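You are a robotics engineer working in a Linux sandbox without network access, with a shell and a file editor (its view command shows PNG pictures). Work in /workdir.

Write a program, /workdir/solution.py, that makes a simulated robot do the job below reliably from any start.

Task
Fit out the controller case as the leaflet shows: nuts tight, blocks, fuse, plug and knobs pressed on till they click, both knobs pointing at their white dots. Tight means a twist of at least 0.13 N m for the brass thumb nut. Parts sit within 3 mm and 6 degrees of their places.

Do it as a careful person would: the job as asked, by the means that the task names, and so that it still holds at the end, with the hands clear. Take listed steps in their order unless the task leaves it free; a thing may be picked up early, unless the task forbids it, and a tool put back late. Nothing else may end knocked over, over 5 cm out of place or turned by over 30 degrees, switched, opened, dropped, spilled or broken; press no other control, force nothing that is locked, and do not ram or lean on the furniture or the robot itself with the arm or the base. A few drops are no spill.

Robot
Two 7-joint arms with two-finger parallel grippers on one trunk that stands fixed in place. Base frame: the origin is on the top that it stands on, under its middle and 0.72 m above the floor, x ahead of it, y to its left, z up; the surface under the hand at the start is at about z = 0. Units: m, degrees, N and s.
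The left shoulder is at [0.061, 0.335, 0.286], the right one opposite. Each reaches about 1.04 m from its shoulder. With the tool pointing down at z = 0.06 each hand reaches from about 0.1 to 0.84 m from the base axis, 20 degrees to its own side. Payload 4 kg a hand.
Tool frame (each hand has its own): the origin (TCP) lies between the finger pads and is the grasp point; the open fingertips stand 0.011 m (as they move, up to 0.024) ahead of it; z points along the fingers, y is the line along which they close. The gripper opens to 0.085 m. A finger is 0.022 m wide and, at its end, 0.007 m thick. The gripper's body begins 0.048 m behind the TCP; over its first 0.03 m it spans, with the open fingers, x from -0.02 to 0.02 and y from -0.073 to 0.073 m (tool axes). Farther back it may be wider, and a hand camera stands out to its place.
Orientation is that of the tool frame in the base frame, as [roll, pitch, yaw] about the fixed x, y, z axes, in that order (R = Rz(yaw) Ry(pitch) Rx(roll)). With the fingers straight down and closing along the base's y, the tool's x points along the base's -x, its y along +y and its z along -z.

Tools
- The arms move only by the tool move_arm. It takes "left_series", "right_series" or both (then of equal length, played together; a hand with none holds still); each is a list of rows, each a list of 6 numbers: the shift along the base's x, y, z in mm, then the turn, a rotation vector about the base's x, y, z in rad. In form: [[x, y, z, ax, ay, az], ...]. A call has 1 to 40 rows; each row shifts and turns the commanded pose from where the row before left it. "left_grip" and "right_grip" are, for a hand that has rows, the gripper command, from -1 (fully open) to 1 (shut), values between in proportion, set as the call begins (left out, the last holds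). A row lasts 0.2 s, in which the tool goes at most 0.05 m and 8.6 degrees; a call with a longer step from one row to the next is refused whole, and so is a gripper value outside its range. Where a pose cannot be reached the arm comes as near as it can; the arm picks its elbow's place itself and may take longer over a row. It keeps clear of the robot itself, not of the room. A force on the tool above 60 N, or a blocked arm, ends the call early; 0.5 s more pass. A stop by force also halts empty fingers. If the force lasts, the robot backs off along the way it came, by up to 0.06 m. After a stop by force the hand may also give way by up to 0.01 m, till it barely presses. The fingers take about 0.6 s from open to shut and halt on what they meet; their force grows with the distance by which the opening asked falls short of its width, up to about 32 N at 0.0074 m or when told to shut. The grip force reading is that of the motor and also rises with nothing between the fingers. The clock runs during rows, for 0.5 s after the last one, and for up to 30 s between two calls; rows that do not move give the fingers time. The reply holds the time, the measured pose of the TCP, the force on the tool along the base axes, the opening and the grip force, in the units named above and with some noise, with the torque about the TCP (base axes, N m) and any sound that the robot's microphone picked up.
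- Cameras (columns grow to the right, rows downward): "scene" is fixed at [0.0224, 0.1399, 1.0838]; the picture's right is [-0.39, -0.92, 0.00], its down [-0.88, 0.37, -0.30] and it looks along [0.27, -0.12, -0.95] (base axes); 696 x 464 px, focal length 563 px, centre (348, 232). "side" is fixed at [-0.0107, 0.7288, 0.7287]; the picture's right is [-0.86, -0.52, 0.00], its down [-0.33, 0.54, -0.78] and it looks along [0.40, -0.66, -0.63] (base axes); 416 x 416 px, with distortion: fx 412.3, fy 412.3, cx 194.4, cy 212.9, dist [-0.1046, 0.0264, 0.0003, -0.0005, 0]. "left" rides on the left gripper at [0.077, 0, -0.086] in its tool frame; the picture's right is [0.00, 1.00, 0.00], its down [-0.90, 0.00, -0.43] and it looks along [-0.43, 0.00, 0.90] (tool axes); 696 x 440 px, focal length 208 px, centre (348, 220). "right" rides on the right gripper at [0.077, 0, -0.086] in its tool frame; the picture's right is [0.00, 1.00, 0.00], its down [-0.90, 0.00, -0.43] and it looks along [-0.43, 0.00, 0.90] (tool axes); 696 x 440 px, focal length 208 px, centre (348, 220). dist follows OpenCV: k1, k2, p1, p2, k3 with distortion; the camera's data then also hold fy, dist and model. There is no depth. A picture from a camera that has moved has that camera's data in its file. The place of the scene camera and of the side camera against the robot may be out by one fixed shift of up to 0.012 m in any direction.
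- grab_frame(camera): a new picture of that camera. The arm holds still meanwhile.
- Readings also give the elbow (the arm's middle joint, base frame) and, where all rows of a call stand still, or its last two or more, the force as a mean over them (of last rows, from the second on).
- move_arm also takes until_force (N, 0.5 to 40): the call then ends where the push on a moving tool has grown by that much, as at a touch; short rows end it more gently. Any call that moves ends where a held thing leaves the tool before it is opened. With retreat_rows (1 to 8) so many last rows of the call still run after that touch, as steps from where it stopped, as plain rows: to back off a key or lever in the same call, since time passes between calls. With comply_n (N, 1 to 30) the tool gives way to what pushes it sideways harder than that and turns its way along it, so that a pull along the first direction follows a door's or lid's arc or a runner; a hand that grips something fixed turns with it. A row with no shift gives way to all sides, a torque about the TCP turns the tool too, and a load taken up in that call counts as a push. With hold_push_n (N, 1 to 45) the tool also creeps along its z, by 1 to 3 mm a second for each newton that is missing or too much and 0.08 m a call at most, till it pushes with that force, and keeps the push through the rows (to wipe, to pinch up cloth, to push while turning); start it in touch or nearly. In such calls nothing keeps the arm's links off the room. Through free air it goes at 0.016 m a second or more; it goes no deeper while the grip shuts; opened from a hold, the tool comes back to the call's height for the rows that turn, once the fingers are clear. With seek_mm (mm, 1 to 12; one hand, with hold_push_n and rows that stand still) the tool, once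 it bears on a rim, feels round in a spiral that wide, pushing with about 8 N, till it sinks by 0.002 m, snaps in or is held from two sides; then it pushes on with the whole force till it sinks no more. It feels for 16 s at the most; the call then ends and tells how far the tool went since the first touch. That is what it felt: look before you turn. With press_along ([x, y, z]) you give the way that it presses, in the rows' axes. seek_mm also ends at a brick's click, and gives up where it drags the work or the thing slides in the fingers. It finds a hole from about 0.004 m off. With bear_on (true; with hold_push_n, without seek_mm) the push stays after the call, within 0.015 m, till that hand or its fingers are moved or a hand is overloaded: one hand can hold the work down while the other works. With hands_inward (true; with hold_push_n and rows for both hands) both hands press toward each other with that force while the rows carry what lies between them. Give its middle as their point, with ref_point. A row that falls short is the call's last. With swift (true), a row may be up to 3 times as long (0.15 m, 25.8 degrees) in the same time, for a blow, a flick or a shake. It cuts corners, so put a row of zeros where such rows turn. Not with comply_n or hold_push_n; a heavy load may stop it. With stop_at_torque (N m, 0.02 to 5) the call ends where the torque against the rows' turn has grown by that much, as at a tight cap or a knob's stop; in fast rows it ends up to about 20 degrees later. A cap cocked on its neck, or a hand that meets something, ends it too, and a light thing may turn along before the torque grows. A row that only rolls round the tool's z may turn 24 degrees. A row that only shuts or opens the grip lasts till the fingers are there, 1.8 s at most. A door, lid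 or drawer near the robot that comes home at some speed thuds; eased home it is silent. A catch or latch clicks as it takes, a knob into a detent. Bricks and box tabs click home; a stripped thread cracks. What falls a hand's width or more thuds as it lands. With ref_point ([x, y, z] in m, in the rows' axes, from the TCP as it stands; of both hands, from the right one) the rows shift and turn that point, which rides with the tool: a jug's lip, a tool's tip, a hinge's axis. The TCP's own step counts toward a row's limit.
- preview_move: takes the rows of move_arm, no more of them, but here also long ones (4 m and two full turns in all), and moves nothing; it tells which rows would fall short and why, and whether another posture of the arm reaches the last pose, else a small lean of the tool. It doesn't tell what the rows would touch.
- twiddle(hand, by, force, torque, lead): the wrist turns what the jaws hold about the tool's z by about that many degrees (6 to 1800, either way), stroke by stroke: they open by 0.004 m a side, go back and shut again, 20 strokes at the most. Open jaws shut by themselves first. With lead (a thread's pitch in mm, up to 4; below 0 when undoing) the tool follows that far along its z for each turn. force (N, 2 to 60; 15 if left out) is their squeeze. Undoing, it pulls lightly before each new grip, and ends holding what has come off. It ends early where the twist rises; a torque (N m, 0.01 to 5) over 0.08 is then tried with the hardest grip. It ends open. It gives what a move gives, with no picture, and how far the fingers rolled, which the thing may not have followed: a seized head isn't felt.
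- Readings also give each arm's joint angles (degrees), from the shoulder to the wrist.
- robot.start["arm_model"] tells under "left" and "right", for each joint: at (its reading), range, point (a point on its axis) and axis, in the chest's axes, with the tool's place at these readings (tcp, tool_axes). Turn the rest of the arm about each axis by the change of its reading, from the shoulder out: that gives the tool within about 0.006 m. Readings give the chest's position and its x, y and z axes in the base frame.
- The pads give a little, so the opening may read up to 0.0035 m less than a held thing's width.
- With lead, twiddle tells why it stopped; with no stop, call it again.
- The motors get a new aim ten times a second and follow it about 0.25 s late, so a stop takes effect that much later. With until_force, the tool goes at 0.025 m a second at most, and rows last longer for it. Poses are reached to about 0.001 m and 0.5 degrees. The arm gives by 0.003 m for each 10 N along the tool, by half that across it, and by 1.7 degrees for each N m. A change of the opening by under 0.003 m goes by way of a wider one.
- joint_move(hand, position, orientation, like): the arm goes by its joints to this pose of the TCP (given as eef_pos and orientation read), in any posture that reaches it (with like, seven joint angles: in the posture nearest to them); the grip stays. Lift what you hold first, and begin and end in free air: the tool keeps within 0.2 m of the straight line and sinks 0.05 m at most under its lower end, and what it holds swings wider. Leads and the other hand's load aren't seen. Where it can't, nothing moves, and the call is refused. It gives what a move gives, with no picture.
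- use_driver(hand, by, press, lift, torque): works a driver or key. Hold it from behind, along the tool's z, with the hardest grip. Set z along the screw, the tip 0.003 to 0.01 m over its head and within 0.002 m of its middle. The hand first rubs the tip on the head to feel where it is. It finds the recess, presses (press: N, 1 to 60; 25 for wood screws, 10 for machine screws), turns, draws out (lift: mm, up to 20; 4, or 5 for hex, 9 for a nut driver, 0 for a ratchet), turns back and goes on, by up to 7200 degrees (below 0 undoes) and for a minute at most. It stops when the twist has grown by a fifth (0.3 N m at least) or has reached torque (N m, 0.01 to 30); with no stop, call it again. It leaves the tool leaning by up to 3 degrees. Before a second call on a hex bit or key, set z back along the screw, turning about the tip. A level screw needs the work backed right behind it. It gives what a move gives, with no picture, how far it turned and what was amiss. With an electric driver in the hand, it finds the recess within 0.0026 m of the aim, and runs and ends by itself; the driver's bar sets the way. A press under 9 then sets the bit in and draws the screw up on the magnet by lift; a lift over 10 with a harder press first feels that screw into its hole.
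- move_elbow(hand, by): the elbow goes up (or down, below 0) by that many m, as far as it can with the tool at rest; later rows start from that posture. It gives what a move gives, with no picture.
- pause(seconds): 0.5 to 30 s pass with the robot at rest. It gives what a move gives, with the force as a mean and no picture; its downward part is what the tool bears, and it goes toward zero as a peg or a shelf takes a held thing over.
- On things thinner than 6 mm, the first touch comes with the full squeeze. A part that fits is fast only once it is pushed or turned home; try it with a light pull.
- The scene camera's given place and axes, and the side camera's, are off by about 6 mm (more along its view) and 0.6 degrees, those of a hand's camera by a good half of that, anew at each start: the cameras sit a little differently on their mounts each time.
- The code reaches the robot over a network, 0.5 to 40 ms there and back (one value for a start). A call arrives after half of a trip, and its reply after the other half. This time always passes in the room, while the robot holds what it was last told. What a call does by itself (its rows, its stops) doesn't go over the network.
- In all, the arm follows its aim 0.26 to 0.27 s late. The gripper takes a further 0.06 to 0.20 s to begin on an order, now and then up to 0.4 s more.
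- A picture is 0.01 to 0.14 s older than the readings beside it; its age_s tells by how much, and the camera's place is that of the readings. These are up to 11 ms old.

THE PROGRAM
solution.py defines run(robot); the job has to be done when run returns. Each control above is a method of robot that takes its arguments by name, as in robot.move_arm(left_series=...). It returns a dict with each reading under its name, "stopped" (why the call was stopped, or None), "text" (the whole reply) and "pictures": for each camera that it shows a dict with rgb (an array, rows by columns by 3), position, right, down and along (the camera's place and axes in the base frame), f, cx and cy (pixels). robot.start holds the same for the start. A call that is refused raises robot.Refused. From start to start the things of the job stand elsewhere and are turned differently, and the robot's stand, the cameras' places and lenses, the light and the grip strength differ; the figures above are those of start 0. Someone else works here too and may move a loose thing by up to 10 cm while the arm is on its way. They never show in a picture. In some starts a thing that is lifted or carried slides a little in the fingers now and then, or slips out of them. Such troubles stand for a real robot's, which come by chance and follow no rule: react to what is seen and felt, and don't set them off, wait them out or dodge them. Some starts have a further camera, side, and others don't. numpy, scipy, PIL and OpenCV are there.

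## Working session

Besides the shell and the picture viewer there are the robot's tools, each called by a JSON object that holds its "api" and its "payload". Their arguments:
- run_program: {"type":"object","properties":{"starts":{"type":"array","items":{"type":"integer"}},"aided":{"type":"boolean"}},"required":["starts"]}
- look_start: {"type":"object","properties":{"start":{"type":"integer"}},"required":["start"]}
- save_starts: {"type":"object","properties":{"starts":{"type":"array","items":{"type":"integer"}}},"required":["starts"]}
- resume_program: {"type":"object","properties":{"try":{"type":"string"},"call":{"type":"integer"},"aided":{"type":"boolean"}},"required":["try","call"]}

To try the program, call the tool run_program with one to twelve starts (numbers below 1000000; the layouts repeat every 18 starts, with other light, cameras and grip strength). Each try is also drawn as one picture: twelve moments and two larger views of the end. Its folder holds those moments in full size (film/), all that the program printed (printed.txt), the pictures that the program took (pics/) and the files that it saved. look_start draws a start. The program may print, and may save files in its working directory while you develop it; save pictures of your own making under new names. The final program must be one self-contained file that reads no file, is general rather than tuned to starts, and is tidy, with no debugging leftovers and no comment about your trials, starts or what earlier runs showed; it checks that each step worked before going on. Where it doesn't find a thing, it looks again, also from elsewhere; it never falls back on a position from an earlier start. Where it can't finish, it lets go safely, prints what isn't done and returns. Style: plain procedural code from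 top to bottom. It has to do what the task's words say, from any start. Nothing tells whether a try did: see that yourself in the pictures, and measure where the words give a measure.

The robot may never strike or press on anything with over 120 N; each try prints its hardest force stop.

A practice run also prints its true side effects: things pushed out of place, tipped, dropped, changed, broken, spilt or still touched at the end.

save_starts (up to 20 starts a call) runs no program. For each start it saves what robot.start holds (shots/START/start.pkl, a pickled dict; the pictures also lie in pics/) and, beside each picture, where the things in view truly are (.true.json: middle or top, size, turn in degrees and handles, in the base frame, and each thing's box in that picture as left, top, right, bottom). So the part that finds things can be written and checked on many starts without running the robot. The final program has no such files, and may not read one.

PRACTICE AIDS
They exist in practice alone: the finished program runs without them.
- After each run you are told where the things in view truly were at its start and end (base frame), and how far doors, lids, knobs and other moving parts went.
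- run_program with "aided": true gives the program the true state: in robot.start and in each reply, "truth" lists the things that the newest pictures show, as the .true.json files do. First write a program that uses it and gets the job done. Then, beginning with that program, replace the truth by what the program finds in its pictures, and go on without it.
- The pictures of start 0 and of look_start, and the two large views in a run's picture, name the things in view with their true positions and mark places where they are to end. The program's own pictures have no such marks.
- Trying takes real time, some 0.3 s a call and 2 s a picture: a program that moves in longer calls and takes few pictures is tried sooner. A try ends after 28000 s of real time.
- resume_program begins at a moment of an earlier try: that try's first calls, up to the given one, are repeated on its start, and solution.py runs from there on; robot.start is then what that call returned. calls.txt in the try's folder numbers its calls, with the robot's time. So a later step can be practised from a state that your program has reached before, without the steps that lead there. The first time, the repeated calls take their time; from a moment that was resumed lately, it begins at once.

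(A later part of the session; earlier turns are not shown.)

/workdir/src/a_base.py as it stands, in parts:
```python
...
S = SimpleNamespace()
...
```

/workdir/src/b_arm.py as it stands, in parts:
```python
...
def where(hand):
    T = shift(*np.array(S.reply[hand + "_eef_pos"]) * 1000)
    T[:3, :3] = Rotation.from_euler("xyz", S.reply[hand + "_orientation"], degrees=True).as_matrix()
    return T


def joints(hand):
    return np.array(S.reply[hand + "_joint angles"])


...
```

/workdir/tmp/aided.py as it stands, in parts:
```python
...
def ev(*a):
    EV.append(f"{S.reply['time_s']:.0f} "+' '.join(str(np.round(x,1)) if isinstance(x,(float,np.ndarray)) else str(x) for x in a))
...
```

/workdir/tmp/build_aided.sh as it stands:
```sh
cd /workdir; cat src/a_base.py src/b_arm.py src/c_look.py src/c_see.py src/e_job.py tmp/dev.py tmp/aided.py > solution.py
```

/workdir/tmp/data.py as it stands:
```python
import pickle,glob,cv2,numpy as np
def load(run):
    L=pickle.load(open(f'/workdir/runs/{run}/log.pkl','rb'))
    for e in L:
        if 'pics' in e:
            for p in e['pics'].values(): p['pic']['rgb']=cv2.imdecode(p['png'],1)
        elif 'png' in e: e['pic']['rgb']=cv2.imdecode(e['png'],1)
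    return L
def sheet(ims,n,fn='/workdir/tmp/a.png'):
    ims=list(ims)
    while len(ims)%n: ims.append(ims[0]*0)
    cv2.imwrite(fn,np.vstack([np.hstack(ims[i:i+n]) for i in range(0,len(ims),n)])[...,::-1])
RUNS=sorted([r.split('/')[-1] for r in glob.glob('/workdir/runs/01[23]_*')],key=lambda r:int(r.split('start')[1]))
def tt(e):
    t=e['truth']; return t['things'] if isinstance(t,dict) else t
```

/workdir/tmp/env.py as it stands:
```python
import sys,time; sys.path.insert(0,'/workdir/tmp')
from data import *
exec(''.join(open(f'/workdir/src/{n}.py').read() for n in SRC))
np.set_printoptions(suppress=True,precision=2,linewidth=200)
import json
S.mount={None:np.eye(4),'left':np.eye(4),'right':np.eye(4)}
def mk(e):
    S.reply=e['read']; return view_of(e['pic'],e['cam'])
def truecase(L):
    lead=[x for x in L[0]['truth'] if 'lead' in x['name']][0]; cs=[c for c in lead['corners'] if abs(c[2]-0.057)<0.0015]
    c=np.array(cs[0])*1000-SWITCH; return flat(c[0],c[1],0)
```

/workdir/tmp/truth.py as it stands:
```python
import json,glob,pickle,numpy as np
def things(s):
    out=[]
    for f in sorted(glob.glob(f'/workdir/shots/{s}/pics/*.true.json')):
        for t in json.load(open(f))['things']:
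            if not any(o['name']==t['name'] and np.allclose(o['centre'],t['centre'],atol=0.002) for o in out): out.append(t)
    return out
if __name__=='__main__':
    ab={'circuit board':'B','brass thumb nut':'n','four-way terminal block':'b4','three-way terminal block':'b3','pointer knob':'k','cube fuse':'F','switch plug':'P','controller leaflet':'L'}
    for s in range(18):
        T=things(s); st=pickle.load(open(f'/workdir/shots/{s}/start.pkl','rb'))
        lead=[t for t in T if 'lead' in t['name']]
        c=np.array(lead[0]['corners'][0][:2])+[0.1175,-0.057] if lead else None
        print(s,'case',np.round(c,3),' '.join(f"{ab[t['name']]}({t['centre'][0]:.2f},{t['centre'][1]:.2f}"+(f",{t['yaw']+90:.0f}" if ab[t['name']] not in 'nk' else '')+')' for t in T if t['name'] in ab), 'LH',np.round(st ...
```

{"api": "run_program", "payload": {"starts": [0,1,4,7,8,9,10,11,12,13,14,15], "aided": true}}

```text
start 0: the program ran to its end; ended at 710 s after 399 calls; force stops 0; side effects: none; picture: runs/015_start0/film.png
truly, at the start (base frame, m): circuit board middle [0.431, -0.301, 0.018], turned -85.0 degrees; brass thumb nut middle [0.282, 0.323, 0.008], turned -88.0 degrees; brass thumb nut middle [0.379, 0.336, 0.008], turned 110.0 degrees; brass thumb nut middle [0.326, 0.183, 0.008], turned 108.0 degrees; four-way terminal block middle [0.216, 0.226, 0.011], turned -41.0 degrees; three-way terminal block middle [0.381, 0.137, 0.011], turned -152.0 degrees; four-way terminal block middle [0.265, 0.173, 0.011], turned -29.0 degrees; pointer knob middle [0.431, 0.143, 0.01], turned -65.0 degrees; pointer knob middle [0.433, 0.318, 0.01], turned -153.0 degrees; cube fuse middle [0.064, -0.058, 0.011], turned 6.0 degrees; switch plug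 middle [0.393, 0.213, 0.009], turned 40.0 degrees; folded orange t-shirt middle [0.399, 0.548, 0.029], turned -89.0 degrees; folded orange t-shirt middle [0.406, 0.551, 0.009], turned -91.0 degrees; orange switch lead middle [0.335, 0.132, 0.03]; controller leaflet middle [0.679, 0.01, 0.133], turned -90.0 degrees
truly, at the end (base frame, m): circuit board middle [0.405, 0.011, 0.049], turned -90.0 degrees; brass thumb nut middle [0.282, 0.323, 0.008], turned -88.0 degrees; brass thumb nut middle [0.379, 0.336, 0.008], turned 110.0 degrees; brass thumb nut middle [0.365, 0.055, 0.041], turned 37.0 degrees; four-way terminal block middle [0.324, 0.063, 0.044], turned -90.0 degrees; three-way terminal block middle [0.381, 0.137, 0.011], turned -153.0 degrees; four-way terminal block middle [0.324, -0.041, 0.044], turned -90.0 degrees; pointer knob middle [0.477, -0.039, 0.051], turned -91.0 degrees; pointer knob middle [0.427, -0.039, 0.051], turned -91.0 degrees; cube fuse middle [0.477, 0.01, 0.044], turned -90.0 degrees; switch plug middle [0.471, 0.059, 0.042], turned -89.0 degrees; folded orange t-shirt middle [0.399, 0.548, 0.029], turned -89.0 degrees; folded orange t-shirt middle [0.406, 0.551, 0.009], turned -91.0 degrees
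truly, parts that move: second ball valve lever turns from 90 (shut) to 0 (open) degrees: -0 at the start, -0 to -0 on the way, -0 at the end
block3: the fingers met something beside the block3
block3: the fingers met something beside the block3
block3: the fingers met something beside the block3
block3: the fingers met something beside the block3
block3: the fingers met something beside the block3
block3: the fingers met something beside the block3
block3: the fingers met something beside the block3
block3: the fingers met something beside the block3
block3: the fingers met something beside the block3
block3: the fingers met something beside the block3
[True, True, True, False, True, True, True, True, True]
sim 709.7 wall 812

start 1: the program ran to its end; ended at 513 s after 308 calls; force stops 0; side effects: none; picture: runs/015_start1/film.png
truly, at the start (base frame, m): circuit board middle [0.689, -0.728, 0.018], turned -62.0 degrees; brass thumb nut middle [0.518, -0.362, 0.008], turned 97.0 degrees; brass thumb nut middle [0.565, -0.203, 0.008], turned 137.0 degrees; brass thumb nut middle [0.576, -0.134, 0.008], turned -148.0 degrees; four-way terminal block middle [0.477, -0.402, 0.011], turned -63.0 degrees; three-way terminal block middle [0.464, -0.313, 0.011], turned -94.0 degrees; four-way terminal block middle [0.658, -0.276, 0.011], turned -60.0 degrees; pointer knob middle [0.711, -0.222, 0.01], turned -172.0 degrees; pointer knob middle [0.58, -0.06, 0.01], turned -47.0 degrees; cube fuse middle [0.941, -0.615, 0.011], turned -125.0 degrees; switch plug middle [0.663, -0.211, 0.009], turned -17.0 degrees; folded orange t-shirt middle [0.319, -0.038, 0.029], turned -44.0 degrees; folded orange t-shirt middle [0.321, -0.031, 0.009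], turned -46.0 degrees; orange switch lead middle [0.607, -0.344, 0.045]
truly, at the end (base frame, m): circuit board middle [0.704, -0.413, 0.049], turned -45.0 degrees; brass thumb nut middle [0.649, -0.375, 0.042], turned 46.0 degrees; brass thumb nut middle [0.565, -0.203, 0.008], turned 137.0 degrees; brass thumb nut middle [0.576, -0.134, 0.008], turned -148.0 degrees; four-way terminal block middle [0.61, -0.433, 0.044], turned -45.0 degrees; three-way terminal block middle [0.646, -0.47, 0.044], turned -44.0 degrees; four-way terminal block middle [0.683, -0.507, 0.044], turned -45.0 degrees; pointer knob middle [0.79, -0.397, 0.051], turned -46.0 degrees; pointer knob middle [0.754, -0.433, 0.051], turned -49.0 degrees; cube fuse middle [0.941, -0.615, 0.011], turned -125.0 degrees; switch plug middle [0.716, -0.332, 0.042], turned -44.0 degrees
truly, parts that move: second ball valve lever turns from 90 (shut) to 0 (open) degrees: -0 at the start, -0 to -0 on the way, -0 at the end
nut: the nut's thread didn't take
nut: no hand can take the nut where it lies
nut: no hand can take the nut where it lies
nut: no hand can take the nut where it lies
nut: no hand can take the nut where it lies
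nut: no hand can take the nut where it lies
nut: no hand can take the nut where it lies
nut: no hand can take the nut where it lies
nut: no hand can take the nut where it lies
nut: no hand can take the nut where it lies
fuse: no view
fuse: no view
fuse: no view
fuse: no view
fuse: no view
fuse: no view
fuse: no view
fuse: no view
fuse: no view
fuse: no view
knob: the knob didn't click home
[True, False, True, True, True, False, True, True, True]
sim 513.2 wall 714

start 4: the program ran to its end; ended at 818 s after 433 calls; force stops 0; side effects: none; picture: runs/015_start4/film.png
truly, at the start (base frame, m): circuit board middle [0.381, -0.238, 0.018], turned 161.0 degrees; brass thumb nut middle [0.289, 0.21, 0.008], turned -54.0 degrees; brass thumb nut middle [0.305, 0.351, 0.008], turned -38.0 degrees; brass thumb nut middle [0.28, 0.304, 0.008], turned 165.0 degrees; four-way terminal block middle [0.184, 0.31, 0.011], turned -136.0 degrees; three-way terminal block middle [0.364, 0.233, 0.011], turned 12.0 degrees; four-way terminal block middle [0.525, 0.191, 0.011], turned -110.0 degrees; pointer knob middle [0.6, 0.282, 0.01], turned -129.0 degrees; pointer knob middle [0.518, 0.248, 0.01], turned 111.0 degrees; cube fuse middle [0.154, -0.143, 0.011], turned 147.0 degrees; switch plug middle [0.462, 0.15, 0.009], turned 100.0 degrees; folded orange t-shirt middle [0.398, 0.548, 0.029], turned -89.0 degrees; orange switch lead middle [0.381, 0.128, 0.046]; folded orange t-shirt middle [0.405, 0.551, 0.009], turned -91.0 degrees; controller leaflet middle [0.679, 0.01, 0.133], turned -90.0 degrees
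truly, at the end (base frame, m): circuit board middle [0.405, 0.011, 0.049], turned -90.0 degrees; brass thumb nut middle [0.365, 0.055, 0.041], turned 59.0 degrees; brass thumb nut middle [0.305, 0.351, 0.008], turned -38.0 degrees; brass thumb nut middle [0.28, 0.304, 0.008], turned 165.0 degrees; four-way terminal block middle [0.324, 0.063, 0.044], turned -90.0 degrees; three-way terminal block middle [0.324, 0.011, 0.044], turned 90.0 degrees; four-way terminal block middle [0.324, -0.041, 0.044], turned -90.0 degrees; pointer knob middle [0.427, -0.039, 0.051], turned -89.0 degrees; pointer knob middle [0.477, -0.039, 0.051], turned -103.0 degrees; cube fuse middle [0.477, 0.011, 0.044], turned 90.0 degrees; switch plug middle [0.471, 0.059, 0.042], turned -91.0 degrees; folded orange t-shirt middle [0.398, 0.548, 0.029], turned -89.0 degrees; folded orange t-shirt middle [0.405, 0.551, 0.009], turned -91.0 degrees
truly, parts that move: second ball valve lever turns from 90 (shut) to 0 (open) degrees: -0 at the start, -0 to -0 on the way, -0 at the end
plug: the fingers didn't close on the plug alone
plug: the fingers didn't close on the plug alone
plug: the fingers didn't close on the plug alone
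plug: the fingers didn't close on the plug alone
plug: the fingers didn't close on the plug alone
plug: the fingers didn't close on the plug alone
plug: the fingers didn't close on the plug alone
[True, True, True, True, True, True, True, True, True]
sim 818.0 wall 1014

start 7: the program ran to its end; ended at 1263 s after 340 calls; force stops 0; side effects: none; picture: runs/015_start7/film.png
truly, at the start (base frame, m): circuit board middle [0.226, -0.376, 0.018], turned -11.0 degrees; brass thumb nut middle [0.311, 0.347, 0.008], turned -123.0 degrees; brass thumb nut middle [0.35, 0.303, 0.008], turned 74.0 degrees; brass thumb nut middle [0.344, 0.189, 0.008], turned -148.0 degrees; four-way terminal block middle [0.249, 0.152, 0.011], turned 8.0 degrees; three-way terminal block middle [0.268, 0.232, 0.011], turned -46.0 degrees; four-way terminal block middle [0.429, 0.138, 0.011], turned 139.0 degrees; pointer knob middle [0.547, 0.226, 0.01], turned 26.0 degrees; pointer knob middle [0.608, 0.247, 0.01], turned -159.0 degrees; cube fuse middle [0.44, -0.251, 0.011], turned 132.0 degrees; switch plug middle [0.456, 0.183, 0.007], turned 9.0 degrees; orange switch lead middle [0.354, 0.149, 0.042]; controller leaflet middle [0.677, -0.008, 0.133], turned -88.0 degrees; folded orange t-shirt middle [0.399, 0.548, 0.029], turned -89.0 degrees; folded orange t-shirt middle [0.406, 0.551, 0.009], turned -91.0 degrees
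truly, at the end (base frame, m): circuit board middle [0.405, 0.011, 0.049], turned -90.0 degrees; brass thumb nut middle [0.311, 0.347, 0.008], turned -123.0 degrees; brass thumb nut middle [0.35, 0.303, 0.008], turned 74.0 degrees; brass thumb nut middle [0.365, 0.055, 0.041], turned 101.0 degrees; four-way terminal block middle [0.324, 0.063, 0.044], turned -90.0 degrees; three-way terminal block middle [0.324, 0.011, 0.044], turned -90.0 degrees; four-way terminal block middle [0.324, -0.041, 0.044], turned 90.0 degrees; pointer knob middle [0.505, 0.193, 0.01], turned -167.0 degrees; pointer knob middle [0.608, 0.247, 0.01], turned -159.0 degrees; cube fuse middle [0.477, 0.01, 0.044], turned 89.0 degrees; switch plug middle [0.458, 0.184, 0.007], turned 5.0 degrees; folded orange t-shirt middle [0.399, 0.548, 0.029], turned -89.0 degrees; folded orange t-shirt middle [0.406, 0.551, 0.009], turned -91.0 degrees
knob: the right arm was stopped: stopped (right hand): the held thing left the tool; the commanded pose is now the measured one
knob: no hand can take the knob where it lies
knob: no hand can take the knob where it lies
knob: no hand can take the knob where it lies
knob: no hand can take the knob where it lies
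knob: no hand can take the knob where it lies
knob: no hand can take the knob where it lies
knob: no hand can take the knob where it lies
knob: no hand can take the knob where it lies
knob: no hand can take the knob where it lies
knob: no hand can take the knob where it lies
knob: no hand can take the knob where it lies
knob: no hand can take the knob where it lies
knob: no hand can take the knob where it lies
knob: no hand can take the knob where it lies
knob: no hand can take the knob where it lies
knob: no hand can take the knob where it lies
knob: no hand can take the knob where it lies
knob: no hand can take the knob where it lies
knob: no hand can take the knob where it lies
plug: no hand can take the plug where it lies
plug: no hand can take the plug where it lies
plug: no hand can take the plug where it lies
plug: no hand can take the plug where it lies
plug: no hand can take the plug where it lies
plug: no hand can take the plug where it lies
plug: no hand can take the plug where it lies
plug: no hand can take the plug where it lies
plug: no hand can take the plug where it lies
plug: no hand can take the plug where it lies
[True, True, True, True, True, True, False, False, False]
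sim 1262.5 wall 2662

start 8: the program ran to its end; ended at 1057 s after 345 calls; force stops 0; side effects: none; picture: runs/015_start8/film.png
truly, at the start (base frame, m): circuit board middle [0.29, -0.234, 0.018], turned -141.0 degrees; brass thumb nut middle [0.076, 0.187, 0.008], turned 179.0 degrees; brass thumb nut middle [0.388, 0.254, 0.008], turned -34.0 degrees; brass thumb nut middle [0.422, 0.184, 0.008], turned 94.0 degrees; four-way terminal block middle [0.079, 0.105, 0.011], turned 135.0 degrees; three-way terminal block middle [0.343, 0.211, 0.011], turned -105.0 degrees; four-way terminal block middle [0.297, 0.219, 0.011], turned -174.0 degrees; pointer knob middle [0.356, 0.144, 0.01], turned 175.0 degrees; pointer knob middle [0.452, 0.308, 0.01], turned -159.0 degrees; cube fuse middle [0.149, -0.403, 0.011], turned 177.0 degrees; switch plug middle [0.016, 0.111, 0.012], turned -159.0 degrees; controller leaflet middle [0.575, -0.006, 0.133], turned -92.0 degrees; folded orange t-shirt middle [0.299, 0.548, 0.029], turned -89.0 degrees; folded orange t-shirt middle [0.306, 0.551, 0.009], turned -91.0 degrees; orange switch lead middle [0.12, 0.122, 0.043]
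truly, at the end (base frame, m): circuit board middle [0.305, 0.01, 0.049], turned -90.0 degrees; brass thumb nut middle [0.076, 0.187, 0.008], turned 179.0 degrees; brass thumb nut middle [0.388, 0.254, 0.008], turned -34.0 degrees; brass thumb nut middle [0.265, 0.055, 0.041], turned -122.0 degrees; four-way terminal block middle [0.079, 0.105, 0.011], turned 135.0 degrees; three-way terminal block middle [0.224, 0.011, 0.044], turned -90.0 degrees; four-way terminal block middle [0.35, 0.169, 0.008], turned 42.0 degrees; pointer knob middle [0.377, -0.04, 0.051], turned -89.0 degrees; pointer knob middle [0.327, -0.04, 0.051], turned -96.0 degrees; cube fuse middle [0.377, 0.011, 0.045], turned -90.0 degrees; switch plug middle [0.016, 0.111, 0.012], turned -159.0 degrees; folded orange t-shirt middle [0.299, 0.548, 0.029], turned -89.0 degrees; folded orange t-shirt middle [0.306, 0.551, 0.009], turned -91.0 degrees
block4: the right arm was stopped: stopped (right hand): the held thing left the tool; the commanded pose is now the measured one
block4: no hand can take the block4 where it lies
block4: no hand can take the block4 where it lies
block4: no hand can take the block4 where it lies
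block4: no hand can take the block4 where it lies
block4: no hand can take the block4 where it lies
block4: no hand can take the block4 where it lies
block4: no hand can take the block4 where it lies
block4: no hand can take the block4 where it lies
block4: no hand can take the block4 where it lies
block4: no hand can take the block4 where it lies
block4: no hand can take the block4 where it lies
block4: no hand can take the block4 where it lies
block4: no hand can take the block4 where it lies
block4: no hand can take the block4 where it lies
block4: no hand can take the block4 where it lies
block4: no hand can take the block4 where it lies
block4: no hand can take the block4 where it lies
block4: no hand can take the block4 where it lies
block4: no hand can take the block4 where it lies
plug: no hand can take the plug where it lies
plug: no hand can take the plug where it lies
plug: no hand can take the plug where it lies
plug: no hand can take the plug where it lies
plug: no hand can take the plug where it lies
plug: no hand can take the plug where it lies
plug: no hand can take the plug where it lies
plug: no hand can take the plug where it lies
plug: no hand can take the plug where it lies
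plug: no hand can take the plug where it lies
[True, True, False, True, False, True, True, True, False]
sim 1056.9 wall 1714

start 9: the program ran to its end; ended at 985 s after 444 calls; force stops 0; side effects: none; picture: runs/015_start9/film.png
truly, at the start (base frame, m): circuit board middle [0.395, -0.533, 0.018], turned -65.0 degrees; brass thumb nut middle [0.255, -0.109, 0.008], turned 158.0 degrees; brass thumb nut middle [0.216, -0.038, 0.008], turned -136.0 degrees; brass thumb nut middle [0.361, 0.021, 0.008], turned 71.0 degrees; four-way terminal block middle [0.113, -0.234, 0.011], turned 34.0 degrees; three-way terminal block middle [0.248, -0.178, 0.011], turned 118.0 degrees; four-way terminal block middle [0.412, -0.087, 0.011], turned 5.0 degrees; pointer knob middle [0.503, -0.118, 0.01], turned -53.0 degrees; pointer knob middle [0.566, -0.034, 0.01], turned -126.0 degrees; cube fuse middle [0.219, -0.373, 0.011], turned -160.0 degrees; switch plug middle [0.485, -0.178, 0.009], turned -92.0 degrees; orange switch lead middle [0.354, -0.187, 0.029]; controller leaflet middle [0.664, -0.336, 0.133], turned -93.0 degrees; folded orange t-shirt middle [0.398, 0.248, 0.029], turned -89.0 degrees
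truly, at the end (base frame, m): 
fuse: no hand can take the fuse where it lies
fuse: no hand can take the fuse where it lies
fuse: no hand can take the fuse where it lies
fuse: no hand can take the fuse where it lies
fuse: no hand can take the fuse where it lies
fuse: no hand can take the fuse where it lies
fuse: no hand can take the fuse where it lies
fuse: no hand can take the fuse where it lies
fuse: no hand can take the fuse where it lies
fuse: no hand can take the fuse where it lies
knob: the knob didn't click home
knob: the knob didn't click home
knob: not seen
knob: not seen
knob: not seen
knob: not seen
knob: not seen
knob: not seen
knob: not seen
plug: not seen
plug: not seen
plug: not seen
plug: not seen
plug: not seen
plug: not seen
plug: not seen
plug: not seen
plug: not seen
plug: not seen
[True, True, True, True, True, False, True, False, False]
sim 984.8 wall 1288

start 10: the program ran to its end; ended at 617 s after 313 calls; force stops 0; side effects: none; picture: runs/015_start10/film.png
truly, at the start (base frame, m): circuit board middle [0.337, -0.292, 0.018], turned 55.0 degrees; brass thumb nut middle [0.118, 0.279, 0.008], turned 115.0 degrees; brass thumb nut middle [0.338, 0.197, 0.008], turned 112.0 degrees; brass thumb nut middle [0.243, 0.308, 0.008], turned -161.0 degrees; four-way terminal block middle [0.146, 0.131, 0.011], turned -135.0 degrees; three-way terminal block middle [0.287, 0.137, 0.011], turned -81.0 degrees; four-way terminal block middle [0.376, 0.21, 0.011], turned -96.0 degrees; pointer knob middle [0.452, 0.271, 0.01], turned -121.0 degrees; pointer knob middle [0.366, 0.329, 0.01], turned 42.0 degrees; cube fuse middle [0.028, -0.203, 0.011], turned -138.0 degrees; switch plug middle [0.43, 0.152, 0.009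], turned -115.0 degrees; controller leaflet middle [0.592, -0.025, 0.133], turned -92.0 degrees; orange switch lead middle [0.304, 0.137, 0.034]; folded orange t-shirt middle [0.349, 0.548, 0.029], turned -89.0 degrees
truly, at the end (base frame, m): circuit board middle [0.355, 0.011, 0.049], turned -90.0 degrees; brass thumb nut middle [0.118, 0.279, 0.008], turned 115.0 degrees; brass thumb nut middle [0.315, 0.055, 0.041], turned -28.0 degrees; brass thumb nut middle [0.243, 0.308, 0.008], turned -161.0 degrees; four-way terminal block middle [0.274, 0.063, 0.044], turned -90.0 degrees; three-way terminal block middle [0.274, 0.011, 0.044], turned -90.0 degrees; four-way terminal block middle [0.274, -0.041, 0.044], turned -90.0 degrees; pointer knob middle [0.427, -0.039, 0.051], turned -89.0 degrees; pointer knob middle [0.377, -0.039, 0.051], turned -91.0 degrees; cube fuse middle [0.427, 0.01, 0.044], turned -90.0 degrees; switch plug middle [0.421, 0.059, 0.043], turned -91.0 degrees; folded orange t-shirt middle [0.349, 0.548, 0.029], turned -89.0 degrees; folded orange t-shirt middle [0.356, 0.551, 0.009], turned -91.0 degrees
truly, parts that move: second ball valve lever turns from 90 (shut) to 0 (open) degrees: -0 at the start, -0 to -0 on the way, -0 at the end; ball valve lever turns from 90 (shut) to 0 (open) degrees: -0 at the start, -0 to -0 on the way, -0 at the end
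board: it slipped out
block3: the fingers met something beside the block3
[True, True, True, True, True, True, True, True, True]
sim 617.2 wall 734

start 11: the program ran to its end; ended at 860 s after 300 calls; force stops 0; side effects: none; picture: runs/015_start11/film.png
truly, at the start (base frame, m): circuit board middle [0.249, -0.246, 0.018], turned 159.0 degrees; brass thumb nut middle [0.037, 0.257, 0.008], turned -84.0 degrees; brass thumb nut middle [0.325, 0.33, 0.008], turned -62.0 degrees; brass thumb nut middle [0.368, 0.247, 0.008], turned 21.0 degrees; four-way terminal block middle [0.193, 0.264, 0.011], turned 21.0 degrees; three-way terminal block middle [0.204, 0.213, 0.011], turned -4.0 degrees; four-way terminal block middle [0.251, 0.25, 0.011], turned -73.0 degrees; pointer knob middle [0.305, 0.238, 0.01], turned -21.0 degrees; pointer knob middle [0.415, 0.146, 0.01], turned -2.0 degrees; cube fuse middle [0.105, -0.162, 0.011], turned 38.0 degrees; switch plug middle [0.361, 0.145, 0.009], turned 150.0 degrees; folded orange t-shirt middle [0.299, 0.548, 0.029], turned -89.0 degrees; folded orange t-shirt middle [0.306, 0.551, 0.009], turned -91.0 degrees; controller leaflet middle [0.562, 0.039, 0.133], turned -88.0 degrees; orange switch lead middle [0.268, 0.134, 0.038]
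truly, at the end (base frame, m): circuit board middle [0.305, 0.01, 0.049], turned -90.0 degrees; brass thumb nut middle [0.037, 0.257, 0.008], turned -84.0 degrees; brass thumb nut middle [0.325, 0.33, 0.008], turned -62.0 degrees; brass thumb nut middle [0.265, 0.055, 0.041], turned 176.0 degrees; four-way terminal block middle [0.225, 0.063, 0.044], turned 90.0 degrees; three-way terminal block middle [0.224, 0.011, 0.044], turned -90.0 degrees; four-way terminal block middle [0.224, -0.041, 0.044], turned -90.0 degrees; pointer knob middle [0.327, -0.04, 0.051], turned -87.0 degrees; pointer knob middle [0.377, -0.04, 0.051], turned -91.0 degrees; cube fuse middle [0.105, -0.162, 0.011], turned 38.0 degrees; switch plug middle [0.372, 0.058, 0.042], turned -91.0 degrees; folded orange t-shirt middle [0.299, 0.548, 0.029], turned -89.0 degrees; folded orange t-shirt middle [0.306, 0.551, 0.009], turned -91.0 degrees
fuse: no hand can take the fuse where it lies
fuse: no hand can take the fuse where it lies
fuse: no hand can take the fuse where it lies
fuse: no hand can take the fuse where it lies
fuse: no hand can take the fuse where it lies
fuse: no hand can take the fuse where it lies
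fuse: no hand can take the fuse where it lies
fuse: no hand can take the fuse where it lies
fuse: no hand can take the fuse where it lies
fuse: no hand can take the fuse where it lies
[True, True, True, True, True, False, True, True, True]
sim 859.8 wall 1398

start 12: the program ran to its end; ended at 677 s after 343 calls; force stops 0; side effects: none; picture: runs/015_start12/film.png
truly, at the start (base frame, m): circuit board middle [0.401, -0.288, 0.018], turned -171.0 degrees; brass thumb nut middle [0.155, 0.218, 0.008], turned -40.0 degrees; brass thumb nut middle [0.454, 0.292, 0.008], turned 141.0 degrees; brass thumb nut middle [0.345, 0.342, 0.008], turned 118.0 degrees; four-way terminal block middle [0.214, 0.238, 0.011], turned -84.0 degrees; three-way terminal block middle [0.259, 0.229, 0.011], turned -87.0 degrees; four-way terminal block middle [0.478, 0.209, 0.011], turned -67.0 degrees; pointer knob middle [0.401, 0.284, 0.01], turned -97.0 degrees; pointer knob middle [0.396, 0.331, 0.01], turned 130.0 degrees; cube fuse middle [0.283, -0.287, 0.011], turned 178.0 degrees; switch plug middle [0.466, 0.137, 0.009], turned 55.0 degrees; controller leaflet middle [0.655, 0.064, 0.133], turned -91.0 degrees; orange switch lead middle [0.377, 0.101, 0.038]; folded orange t-shirt middle [0.398, 0.548, 0.029], turned -89.0 degrees; folded orange t-shirt middle [0.405, 0.551, 0.009], turned -91.0 degrees
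truly, at the end (base frame, m): circuit board middle [0.405, 0.011, 0.049], turned -90.0 degrees; brass thumb nut middle [0.155, 0.218, 0.008], turned -40.0 degrees; brass thumb nut middle [0.365, 0.055, 0.041], turned -34.0 degrees; brass thumb nut middle [0.345, 0.342, 0.008], turned 118.0 degrees; four-way terminal block middle [0.324, 0.063, 0.044], turned -90.0 degrees; three-way terminal block middle [0.324, 0.011, 0.044], turned -91.0 degrees; four-way terminal block middle [0.324, -0.041, 0.044], turned -90.0 degrees; pointer knob middle [0.477, -0.039, 0.051], turned -104.0 degrees; pointer knob middle [0.427, -0.039, 0.051], turned -80.0 degrees; cube fuse middle [0.477, 0.011, 0.044], turned -90.0 degrees; switch plug middle [0.471, 0.059, 0.042], turned -90.0 degrees; folded orange t-shirt middle [0.398, 0.548, 0.029], turned -89.0 degrees; folded orange t-shirt middle [0.405, 0.551, 0.009], turned -91.0 degrees
fuse: it has been moved
[True, True, True, True, True, True, True, True, True]
sim 677.2 wall 823

start 13: the program ran to its end; ended at 734 s after 302 calls; force stops 0; side effects: none; picture: runs/015_start13/film.png
truly, at the start (base frame, m): circuit board middle [0.383, -0.286, 0.018], turned 16.0 degrees; brass thumb nut middle [0.221, 0.25, 0.008], turned 106.0 degrees; brass thumb nut middle [0.318, 0.194, 0.008], turned 116.0 degrees; brass thumb nut middle [0.49, 0.277, 0.008], turned -81.0 degrees; four-way terminal block middle [0.339, 0.13, 0.011], turned 103.0 degrees; three-way terminal block middle [0.228, 0.211, 0.011], turned -17.0 degrees; four-way terminal block middle [0.43, 0.257, 0.011], turned -59.0 degrees; pointer knob middle [0.502, 0.235, 0.01], turned -112.0 degrees; pointer knob middle [0.388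, 0.222, 0.01], turned 160.0 degrees; cube fuse middle [0.075, -0.192, 0.011], turned 23.0 degrees; switch plug middle [0.495, 0.178, 0.009], turned -172.0 degrees; controller leaflet middle [0.679, 0.01, 0.133], turned -90.0 degrees; folded orange t-shirt middle [0.398, 0.548, 0.029], turned -89.0 degrees; orange switch lead middle [0.381, 0.136, 0.044]; folded orange t-shirt middle [0.405, 0.551, 0.009], turned -91.0 degrees
truly, at the end (base frame, m): circuit board middle [0.405, 0.011, 0.049], turned -90.0 degrees; brass thumb nut middle [0.221, 0.25, 0.008], turned 106.0 degrees; brass thumb nut middle [0.365, 0.055, 0.041], turned 6.0 degrees; brass thumb nut middle [0.49, 0.277, 0.008], turned -81.0 degrees; four-way terminal block middle [0.311, -0.015, 0.044], turned 97.0 degrees; three-way terminal block middle [0.324, 0.015, 0.048], turned -89.0 degrees; four-way terminal block middle [0.324, 0.063, 0.044], turned -90.0 degrees; pointer knob middle [0.427, -0.039, 0.051], turned -85.0 degrees; pointer knob middle [0.477, -0.039, 0.051], turned -104.0 degrees; cube fuse middle [0.477, 0.011, 0.044], turned 90.0 degrees; switch plug middle [0.351, 0.112, 0.072], turned -72.0 degrees; folded orange t-shirt middle [0.398, 0.548, 0.029], turned -89.0 degrees; folded orange t-shirt middle [0.405, 0.551, 0.009], turned -91.0 degrees
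truly, parts that move: second ball valve lever turns from 90 (shut) to 0 (open) degrees: -0 at the start, -0 to -0 on the way, -0 at the end
plug: no hand can take the plug where it lies
plug: no hand can take the plug where it lies
plug: no hand can take the plug where it lies
plug: no hand can take the plug where it lies
plug: no hand can take the plug where it lies
plug: no hand can take the plug where it lies
plug: no hand can take the plug where it lies
plug: no hand can take the plug where it lies
plug: no hand can take the plug where it lies
plug: no hand can take the plug where it lies
[True, True, True, True, True, True, True, True, False]
sim 733.6 wall 1114

start 14: the program ran to its end; ended at 1134 s after 400 calls; force stops 0; side effects: none; picture: runs/015_start14/film.png
truly, at the start (base frame, m): circuit board middle [0.353, -0.23, 0.018], turned 99.0 degrees; brass thumb nut middle [0.19, 0.324, 0.008], turned -27.0 degrees; brass thumb nut middle [0.294, 0.346, 0.008], turned 168.0 degrees; brass thumb nut middle [0.396, 0.307, 0.008], turned 15.0 degrees; four-way terminal block middle [0.132, 0.219, 0.011], turned 30.0 degrees; three-way terminal block middle [0.323, 0.238, 0.011], turned -154.0 degrees; four-way terminal block middle [0.501, 0.179, 0.011], turned -149.0 degrees; pointer knob middle [0.406, 0.207, 0.01], turned -9.0 degrees; pointer knob middle [0.372, 0.265, 0.01], turned -140.0 degrees; cube fuse middle [0.141, -0.269, 0.011], turned -103.0 degrees; switch plug middle [0.454, 0.137, 0.009], turned -97.0 degrees; orange switch lead middle [0.334, 0.128, 0.03]; folded orange t-shirt middle [0.398, 0.548, 0.029], turned -89.0 degrees; folded orange t-shirt middle [0.405, 0.551, 0.009], turned -91.0 degrees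; controller leaflet middle [0.66, 0.059, 0.133], turned -88.0 degrees
truly, at the end (base frame, m): circuit board middle [0.405, 0.011, 0.049], turned -90.0 degrees; brass thumb nut middle [0.19, 0.324, 0.008], turned -27.0 degrees; brass thumb nut middle [0.294, 0.346, 0.008], turned 168.0 degrees; brass thumb nut middle [0.365, 0.055, 0.041], turned 180.0 degrees; four-way terminal block middle [0.324, 0.063, 0.044], turned -90.0 degrees; three-way terminal block middle [0.324, 0.011, 0.044], turned -90.0 degrees; four-way terminal block middle [0.324, -0.041, 0.044], turned -90.0 degrees; pointer knob middle [0.477, -0.039, 0.051], turned -66.0 degrees; pointer knob middle [0.427, -0.039, 0.051], turned -90.0 degrees; cube fuse middle [0.315, -0.189, 0.008], turned 93.0 degrees; switch plug middle [0.471, 0.058, 0.043], turned -90.0 degrees; folded orange t-shirt middle [0.398, 0.548, 0.029], turned -89.0 degrees; folded orange t-shirt middle [0.405, 0.551, 0.009], turned -91.0 degrees
truly, parts that move: second ball valve lever turns from 90 (shut) to 0 (open) degrees: -0 at the start, -0 to -0 on the way, -0 at the end
fuse: it slipped out
fuse: no hand can take the fuse where it lies
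fuse: no hand can take the fuse where it lies
fuse: no hand can take the fuse where it lies
fuse: no hand can take the fuse where it lies
fuse: no hand can take the fuse where it lies
fuse: no hand can take the fuse where it lies
fuse: no hand can take the fuse where it lies
fuse: no hand can take the fuse where it lies
fuse: no hand can take the fuse where it lies
knob: the knob didn't click home
[True, True, True, True, True, False, True, True, True]
sim 1134.1 wall 1629

start 15: the program ran to its end; ended at 627 s after 318 calls; force stops 0; side effects: none; picture: runs/015_start15/film.png
truly, at the start (base frame, m): circuit board middle [0.108, -0.574, 0.018], turned 167.0 degrees; brass thumb nut middle [0.147, -0.05, 0.008], turned 66.0 degrees; brass thumb nut middle [0.366, 0.024, 0.008], turned 104.0 degrees; brass thumb nut middle [0.392, -0.02, 0.008], turned 65.0 degrees; four-way terminal block middle [0.218, -0.033, 0.011], turned -1.0 degrees; three-way terminal block middle [0.312, -0.023, 0.011], turned -89.0 degrees; four-way terminal block middle [0.237, -0.126, 0.011], turned -173.0 degrees; pointer knob middle [0.371, -0.11, 0.01], turned -177.0 degrees; pointer knob middle [0.465, 0.088, 0.01], turned -60.0 degrees; cube fuse middle [0.335, -0.548, 0.011], turned 42.0 degrees; switch plug middle [0.443, -0.063, 0.009], turned -18.0 degrees; orange switch lead middle [0.324, -0.123, 0.038]; controller leaflet middle [0.619, -0.231, 0.133], turned -91.0 degrees
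truly, at the end (base frame, m): circuit board middle [0.355, -0.24, 0.049], turned -90.0 degrees; brass thumb nut middle [0.147, -0.05, 0.008], turned 66.0 degrees; brass thumb nut middle [0.366, 0.024, 0.008], turned 104.0 degrees; brass thumb nut middle [0.315, -0.195, 0.041], turned -58.0 degrees; four-way terminal block middle [0.274, -0.188, 0.044], turned -90.0 degrees; three-way terminal block middle [0.274, -0.24, 0.044], turned -90.0 degrees; four-way terminal block middle [0.274, -0.292, 0.044], turned 90.0 degrees; pointer knob middle [0.427, -0.29, 0.051], turned -115.0 degrees; pointer knob middle [0.377, -0.29, 0.051], turned -90.0 degrees; cube fuse middle [0.427, -0.24, 0.044], turned 90.0 degrees; switch plug middle [0.421, -0.192, 0.042], turned -90.0 degrees; folded orange t-shirt middle [0.349, 0.298, 0.029], turned -89.0 degrees; folded orange t-shirt middle [0.356, 0.301, 0.009], turned -91.0 degrees
truly, parts that move: second ball valve lever turns from 90 (shut) to 0 (open) degrees: -0 at the start, -0 to -0 on the way, -0 at the end
board: it has been moved
[True, True, True, True, True, True, True, True, True]
sim 627.1 wall 764
```

```bash
cd /workdir
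for s in 0 1 4 7 8 9 10 11 12 13 14 15; do echo "== $s: $(grep -E ' hold ' runs/015_start$s/ev.txt | python -c "
import sys,re
o=[]
for l in sys.stdin:
    m=re.match(r'(\d+) hold (\w+) d \[(.*)\] tilt (\S+) dyaw (\S+) gap (\S+)',l)
    if not m: continue
    d=[float(x) for x in m[3].split()]
    if max(map(abs,d))>1.3 or abs(float(m[5]))>2.5 or float(m[4])>2: o.append(f'{m[1]} {m[2]} {d} t{m[4]} y{m[5]}')
print(' | '.join(o))")"; grep -E 'LOST|left the tool' runs/015_start$s/ev.txt | cut -c1-250; done
```

```text
== 0: 
== 1: 
111     move_arm {'hold_push_n': 4} -> stopped in row 26 (right hand): the held thing left the tool; the commanded pose is now the measured one [] [ 654.9 -408.7   66.5] lean 0.9 F [ 0.1  1.2 -0.6] gap 0.1
== 4: 634 plug [-0.5, -0.2, -2.6] t16 y1.2 | 637 plug [-0.4, -0.5, 0.1] t16 y0.2
== 7: 70 board [1.0, 0.4, 2.5] t0 y-0.0
479     move_arm {} -> stopped in row 5 (right hand): the held thing left the tool; the commanded pose is now the measured one [] [544.3 226.2 139.8] lean 14.9 F [ 1.1  0.5 -0.3] gap 0.1
480     joint_move {} -> stopped (right hand): the held thing left the tool; the commanded pose is now the measured one [] [544.3 226.3 140.1] lean 14.9 F [ 0.7  0.2 -0.4] gap 0.1
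== 8: 578 block3 [-1.4, 0.2, 0.6] t0 y0.1
339     joint_move {} -> stopped (right hand): the held thing left the tool; the commanded pose is now the measured one [] [255.4  38.4 145.9] lean 0.2 F [ 0.2  0.1 -0.5] gap 0.1
== 9: 696 knob [1.2, -0.3, -2.0] t31 y15.7 | 698 knob [0.4, -0.3, 0.8] t31 y15.7 | 744 knob [-0.9, 0.2, -6.9] t79 y51.9 | 747 knob [-0.3, -0.2, -0.3] t79 y51.9 | 782 knob [-0.4, -0.3, 0.0] t180 y69.8 | 784 knob [0.3, -0.4, -0.0] t180 y70.0
== 10: 151 nut [-0.5, 0.5, 0.5] t0 y6.1 | 153 nut [-0.4, -0.3, 0.3] t0 y6.1 | 407 block3 [1.6, -0.1, 1.2] t1 y-0.2 | 446 block4 [-0.6, 0.0, 3.0] t1 y-0.1
63     move_arm {} -> stopped in row 5 (right hand): the held thing left the tool; the commanded pose is now the measured one [] [ 330.1 -282.2  141.3] lean 14.9 F [-0.1  0.4 -0.4] gap 0.0
72 LOST board [(array([ 327., -284.,   18.]), 0)]
== 11: 
== 12: 
== 13: 326 block4 [-3.3, 0.1, 0.7] t4 y-0.0 | 328 block4 [0.4, 0.0, 0.0] t3 y-0.4 | 552 knob [-0.0, -0.3, 0.2] t0 y4.1 | 554 knob [-0.2, -0.1, 0.9] t0 y4.1
== 14: 967 knob [-9.0, 0.2, 6.4] t6 y23.8 | 969 knob [-0.3, -0.2, -0.3] t6 y23.8 | 1018 knob [-1.4, 0.3, -7.8] t0 y-9.0 | 1021 knob [-0.1, -0.3, 0.7] t0 y-9.0
703 LOST fuse [(array([ 315., -189.,    8.]), 90)]
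704     move_arm {} -> stopped in row 1 (right hand): the held thing left the tool; the commanded pose is now the measured one [] [ 314.9 -194.    47.9] lean 29.8 F [-0.2  0.  -0.1] gap 0.1
== 15: 530 knob [0.3, 0.0, 0.4] t1 y-13.0 | 532 knob [0.6, 0.4, -0.3] t1 y-13.0
```

```bash
cd /workdir; f(){ awk -v a=$2 -v b=$3 '$1>=a && $1<=b' runs/015_start$1/ev.txt | sed -E "s/; the commanded pose.*\[\] \[/ [/; s/stopped in row/row/; s/\((left|right) hand\)//; s/move_arm//; s/'//g; s/ +/ /g; s/the push on the tool has grown/push/" | cut -c1-190; echo; }; f 1 85 135; f 13 305 400; f 9 680 800; f 14 945 1030
```

```text
92 hold nut d [-0.4 -0.5 0.8] tilt 0 dyaw -0.0 gap 17.5
94 hold nut d [-0.9 0.1 0.6] tilt 0 dyaw -0.0 gap 17.5
95 {until_force: 3} -> row 4 : the force on the tool changed by as much as was asked [ 648.9 -410.7 72.3] lean 0.1 F [0. 0.6 0. ] gap 17.5
106 {hold_push_n: 5, seek_mm: 3} -> row 2 : it sank and bears again, or is held from two sides [ 655.8 -410.7 61.8] lean 0.3 F [-0.4 0. 0.2] gap 17.5
111 {hold_push_n: 4} -> row 26 : the held thing left the tool [ 654.9 -408.7 66.5] lean 0.9 F [ 0.1 1.2 -0.6] gap 0.1
113 {until_force: 4} -> None [] [ 654.6 -409.3 71.5] lean 0.9 F [-1. -1.1 0.8] gap 0.1
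119 locate nut [ 649. -376. 42.] moved 136.1 tilt 90
131 locate nut [ 649. -376. 42.] moved 0.0 tilt 90

310 locate block4 [339. 130. 11.] moved 0.0 tilt 0
315 pick right block4 lean 0.2 gap 21.8
319 {until_force: 5} -> None [] [338.9 130.9 33. ] lean 0.1 F [-0.5 -0.9 0.9] gap 21.8
326 hold block4 d [-3.3 0.1 0.7] tilt 4 dyaw -0.0 gap 15.3
328 hold block4 d [0.4 0. 0. ] tilt 3 dyaw -0.4 gap 15.3
330 {until_force: 4} -> row 6 : the force on the tool changed by as much as was asked [319.9 -19.5 81.8] lean 3.9 F [-1.7 7.9 0.3] gap 15.3
347 {hold_push_n: 25, press_along: [0, 0, -1], seek_mm: 3} -> None [] [319.7 -13. 78.1] lean 3.1 F [-2.1 -2.2 9.2] gap 14.8
348 {until_force: 4} -> row 2 : the force on the tool changed by as much as was asked [319.7 -14.2 78.1] lean 3.2 F [-0.1 -0.2 0.4] gap 14.8
357 DONE block4
362 locate block3 [228. 211. 11.] moved 0.0 tilt 0
368 pick right block3 lean 0.1 gap 22.1
371 {until_force: 5} -> None [] [228.6 211.3 32.6] lean 0.1 F [-1.2 0.1 0.2] gap 22.1
379 hold block3 d [-0. 0.5 0.2] tilt 0 dyaw 0.0 gap 15.0
382 hold block3 d [-0.6 -0.3 0.5] tilt 0 dyaw 0.0 gap 15.0
383 {until_force: 4} -> row 3 : the force on the tool changed by as much as was asked [324.2 8.3 82.6] lean 0.4 F [ 1. -0.2 -0.3] gap 15.0
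400 {hold_push_n: 25, seek_mm: 3} -> None [] [327.6 8.2 78.1] lean 2.0 F [-1.2 -0.7 6.5] gap 15.0

681 hold knob d [ 0.4 -0.1 0.3] tilt 1 dyaw 1.0 gap 14.8
683 {until_force: 4} -> row 4 : the force on the tool changed by as much as was asked [ 424.7 -343.2 86.3] lean 0.1 F [0.2 0.7 1.3] gap 14.8
690 {hold_push_n: 25, seek_mm: 3} -> row 2 : it sank and bears again, or is held from two sides [ 425.9 -345.4 77.6] lean 0.8 F [-1.1 0.5 3.4] gap 14.4
691 {until_force: 4} -> None [] [ 425.7 -345.6 82.6] lean 0.8 F [-1. -2.3 -0.2] gap 14.4
696 hold knob d [ 1.2 -0.3 -2. ] tilt 31 dyaw 15.7 gap 14.4
698 hold knob d [ 0.4 -0.3 0.8] tilt 31 dyaw 15.7 gap 14.4
700 {until_force: 3} -> row 6 : the force on the tool changed by as much as was asked [492.6 -94.2 33.2] lean 0.1 F [ 0.3 -0.3 0. ] gap 14.4
708 locate knob [494. -84. 10.] moved 9.4 tilt 0
712 pick right knob lean 0.1 gap 34.6
716 {until_force: 5} -> None [] [494.1 -84.1 31.7] lean 0.1 F [ 0.6 -0.2 0.2] gap 34.4
722 hold knob d [-0.9 -0.3 0.3] tilt 0 dyaw -0.2 gap 14.9
725 hold knob d [-0.5 0.3 1. ] tilt 0 dyaw -0.2 gap 14.9
726 {until_force: 4} -> row 4 : the force on the tool changed by as much as was asked [ 424.7 -343.4 85.3] lean 0.1 F [ 0.4 -0.2 1. ] gap 14.9
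737 {hold_push_n: 25, seek_mm: 3} -> row 2 : it sank and bears again, or is held from two sides [ 423.5 -353. 64. ] lean 7.9 F [-0.7 0.8 1.5] gap 14.0
739 {until_force: 4} -> None [] [ 423.6 -353. 68.8] lean 7.9 F [-0.5 0.8 -0.6] gap 14.0
744 hold knob d [-0.9 0.2 -6.9] tilt 79 dyaw 51.9 gap 14.0
747 hold knob d [-0.3 -0.2 -0.3] tilt 79 dyaw 51.9 gap 14.0
749 {until_force: 3} -> row 6 : the force on the tool changed by as much as was asked [461.4 -92.6 24.3] lean 0.1 F [0.8 0.6 0.1] gap 14.0
756 locate knob [462. -93. 7.] moved 2.5 tilt 90
764 pick right knob lean 45.0 gap 35.6
767 {until_force: 5} -> None [] [465.7 -75.6 26.5] lean 45.0 F [ 0.2 0.2 -0.4] gap 35.6
782 hold knob d [-0.4 -0.3 0. ] tilt 180 dyaw 69.8 gap 14.4
784 hold knob d [ 0.3 -0.4 -0. ] tilt 180 dyaw 70.0 gap 14.4
786 {until_force: 3} -> row 6 : the force on the tool changed by as much as was asked [462.2 -73.8 28.3] lean 45.0 F [ 0.6 -0.6 1. ] gap 14.4

950 locate knob [406. 207. 10.] moved 0.0 tilt 0
955 pick right knob lean 0.1 gap 35.1
959 {until_force: 5} -> None [] [406.1 206.9 32.6] lean 0.1 F [-1. 0.3 0.3] gap 35.1
967 hold knob d [-9. 0.2 6.4] tilt 6 dyaw 23.8 gap 14.1
969 hold knob d [-0.3 -0.2 -0.3] tilt 6 dyaw 23.8 gap 14.1
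971 {until_force: 4} -> row 5 : the force on the tool changed by as much as was asked [482. -44.6 92.4] lean 0.2 F [0. 0.1 0.9] gap 14.1
979 {hold_push_n: 25, seek_mm: 3} -> row 2 : it sank and bears again, or is held from two sides; the commanded pose is now t [heard: snap] [482.8 -47.3 77.4] lean 1.9 F [-1.1 0.4 0.7] gap 14
983 DONE knob
988 locate knob [372. 265. 10.] moved 0.0 tilt 0
992 pick right knob lean 0.1 gap 35.1
996 {until_force: 5} -> None [] [372.2 264.8 31.9] lean 0.1 F [ 0.4 -0.3 1. ] gap 35.1
1005 hold knob d [0.5 0.4 0.5] tilt 0 dyaw -0.7 gap 14.9
1008 hold knob d [-0.1 0.2 0.9] tilt 0 dyaw -0.7 gap 14.9
1009 {until_force: 4} -> row 5 : the force on the tool changed by as much as was asked [427.9 -38.5 84.3] lean 0.3 F [-1.1 -0.9 0.2] gap 14.9
1012 {hold_push_n: 25, seek_mm: 3} -> row 2 : it sank and bears again, or is held from two sides [427.5 -38.5 65.4] lean 0.3 F [-0.4 0.3 0.4] gap 14.9
1014 {until_force: 4} -> None [] [427.2 -38.9 69.6] lean 0.5 F [ 1. 2.2 -0.5] gap 14.9
1018 hold knob d [-1.4 0.3 -7.8] tilt 0 dyaw -9.0 gap 14.9
1021 hold knob d [-0.1 -0.3 0.7] tilt 0 dyaw -9.0 gap 14.9
1023 {until_force: 3} -> row 6 : the force on the tool changed by as much as was asked [374.7 182.7 24.5] lean 0.1 F [-0.1 0.1 0.7] gap 14.9
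1030 locate knob [374. 182. 10.] moved 0.8 tilt 0
```

```bash
cd /workdir; grep -h ' cal ' runs/015_start{1,9,13,14}/ev.txt | cut -c1-200; cat > tmp/x4.py <<'E'
import sys; sys.path.insert(0,'/workdir/tmp')
SRC=['a_base','b_arm','c_look','c_see']
exec(open('/workdir/tmp/env.py').read())
ims=[]
for run,a,b in (('015_start1',90,95),('015_start13',314,329),('015_start9',675,682)):
    L=load(run); print(run,L[0]['case'][:2,3])
    for e in L[1:]:
        if a<=e['read']['time_s']<=b:
            S.reply=e['read']; h=e['cam']; T=where(h); print(e['tag'],T[:3,3],'part',(T@e['held'][1])[:3,3] if e.get('held') else '',joints(h),np.array(S.reply[h+'_ft_force']))
            if run[-2:]=='13': ims.append(e['pic']['rgb'][60:380,130:570])
sheet(ims,3)
E
python tmp/x4.py; grep -n -A3 -E '^ *[0-9]+.*(32[6-9]|330)\.' runs/015_start13/calls.txt | cut -c1-260 | head -12
```

```text
21 cal right (13, np.float64(0.17), array([-2.0000e-02, -2.2200e+00,  7.5800e+00,  3.4000e-01,  1.3000e-01,
21 cal left (13, np.float64(0.2), array([-3.7000e-01, -1.2900e+00,  1.4500e+00, -3.0000e-02,  3.8000e-01,
42 cal right (13, np.float64(0.18), array([ 1.6800e+00, -2.0300e+00,  4.1400e+00,  1.6000e-01,  1.4000e-01,
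17 cal left (13, np.float64(0.25), array([ 2.0000e-02, -7.8000e-01,  2.2400e+00, -9.0000e-02,  6.0000e-02,
40 cal right (13, np.float64(0.14), array([ 1.0000e-02, -4.9000e-01,  1.0700e+00,  1.0000e-02, -0.0000e+00,
17 cal left (13, np.float64(0.21), array([-1.4000e-01, -1.4400e+00,  2.9100e+00,  2.5000e-01,  2.3000e-01,
40 cal right (13, np.float64(0.2), array([-1.0000e-02,  1.3300e+00, -4.1500e+00,  3.2000e-01, -4.0000e-01,
015_start1 [ 701.93 -420.93]
hold nut [ 649.2 -410.6  140.2] part [ 648.85 -410.42  119.8 ] [ -9.8  46.8  -3.7  66.8   2.8  66.5 164.3] [ 0.4  0.1 -1.2]
hold nut [ 649.5 -410.9   78. ] part [ 649.15 -410.72   57.6 ] [ -9.2  50.9  -2.4  70.5   2.1  58.5 164.8] [ 0.  -0.3 -0.9]
015_start13 [393.21   7.16]
pre block4 [339.  129.9  78. ] part  [  58.4   44.3   -0.4   85.     0.5   50.5 -136.2] [ 0.4 -1.1 -0.5]
hold block4 [317.6 -13.2 133.7] part [318.04 -13.39 108.42] [  49.1   23.8    0.1  112.9   -3.5   39.2 -137.3] [-11.   49.6 -26.4]
hold block4 [319.8 -23.2  90.8] part [320.01 -20.62  65.03] [  48.3   28.8    0.1  115.3   -3.4   33.2 -135.9] [-7.8 39.9 -2.5]
015_start9 [ 392.53 -293.3 ]
hold knob [ 424.6 -343.2  140.4] part [ 424.65 -343.17  117.5 ] [ -3.6  20.9  -1.6 116.    0.7  43.1  82.5] [1.1 0.3 0.2]
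hold knob [ 425.  -343.4   93.2] part [ 425.05 -343.37   70.3 ] [ -3.6  26.5  -1.6 119.2   1.2  34.2  82.1] [ 0.3 -0.3  0.6]
118:118 326.9 s joint_move
119:119 327.9 s pause
120:120 328.0 s grab_frame
121:121 329.7 s move_arm
122-122 347.0 s move_arm
123-123 348.0 s move_arm
124-124 348.7 s move_arm
```

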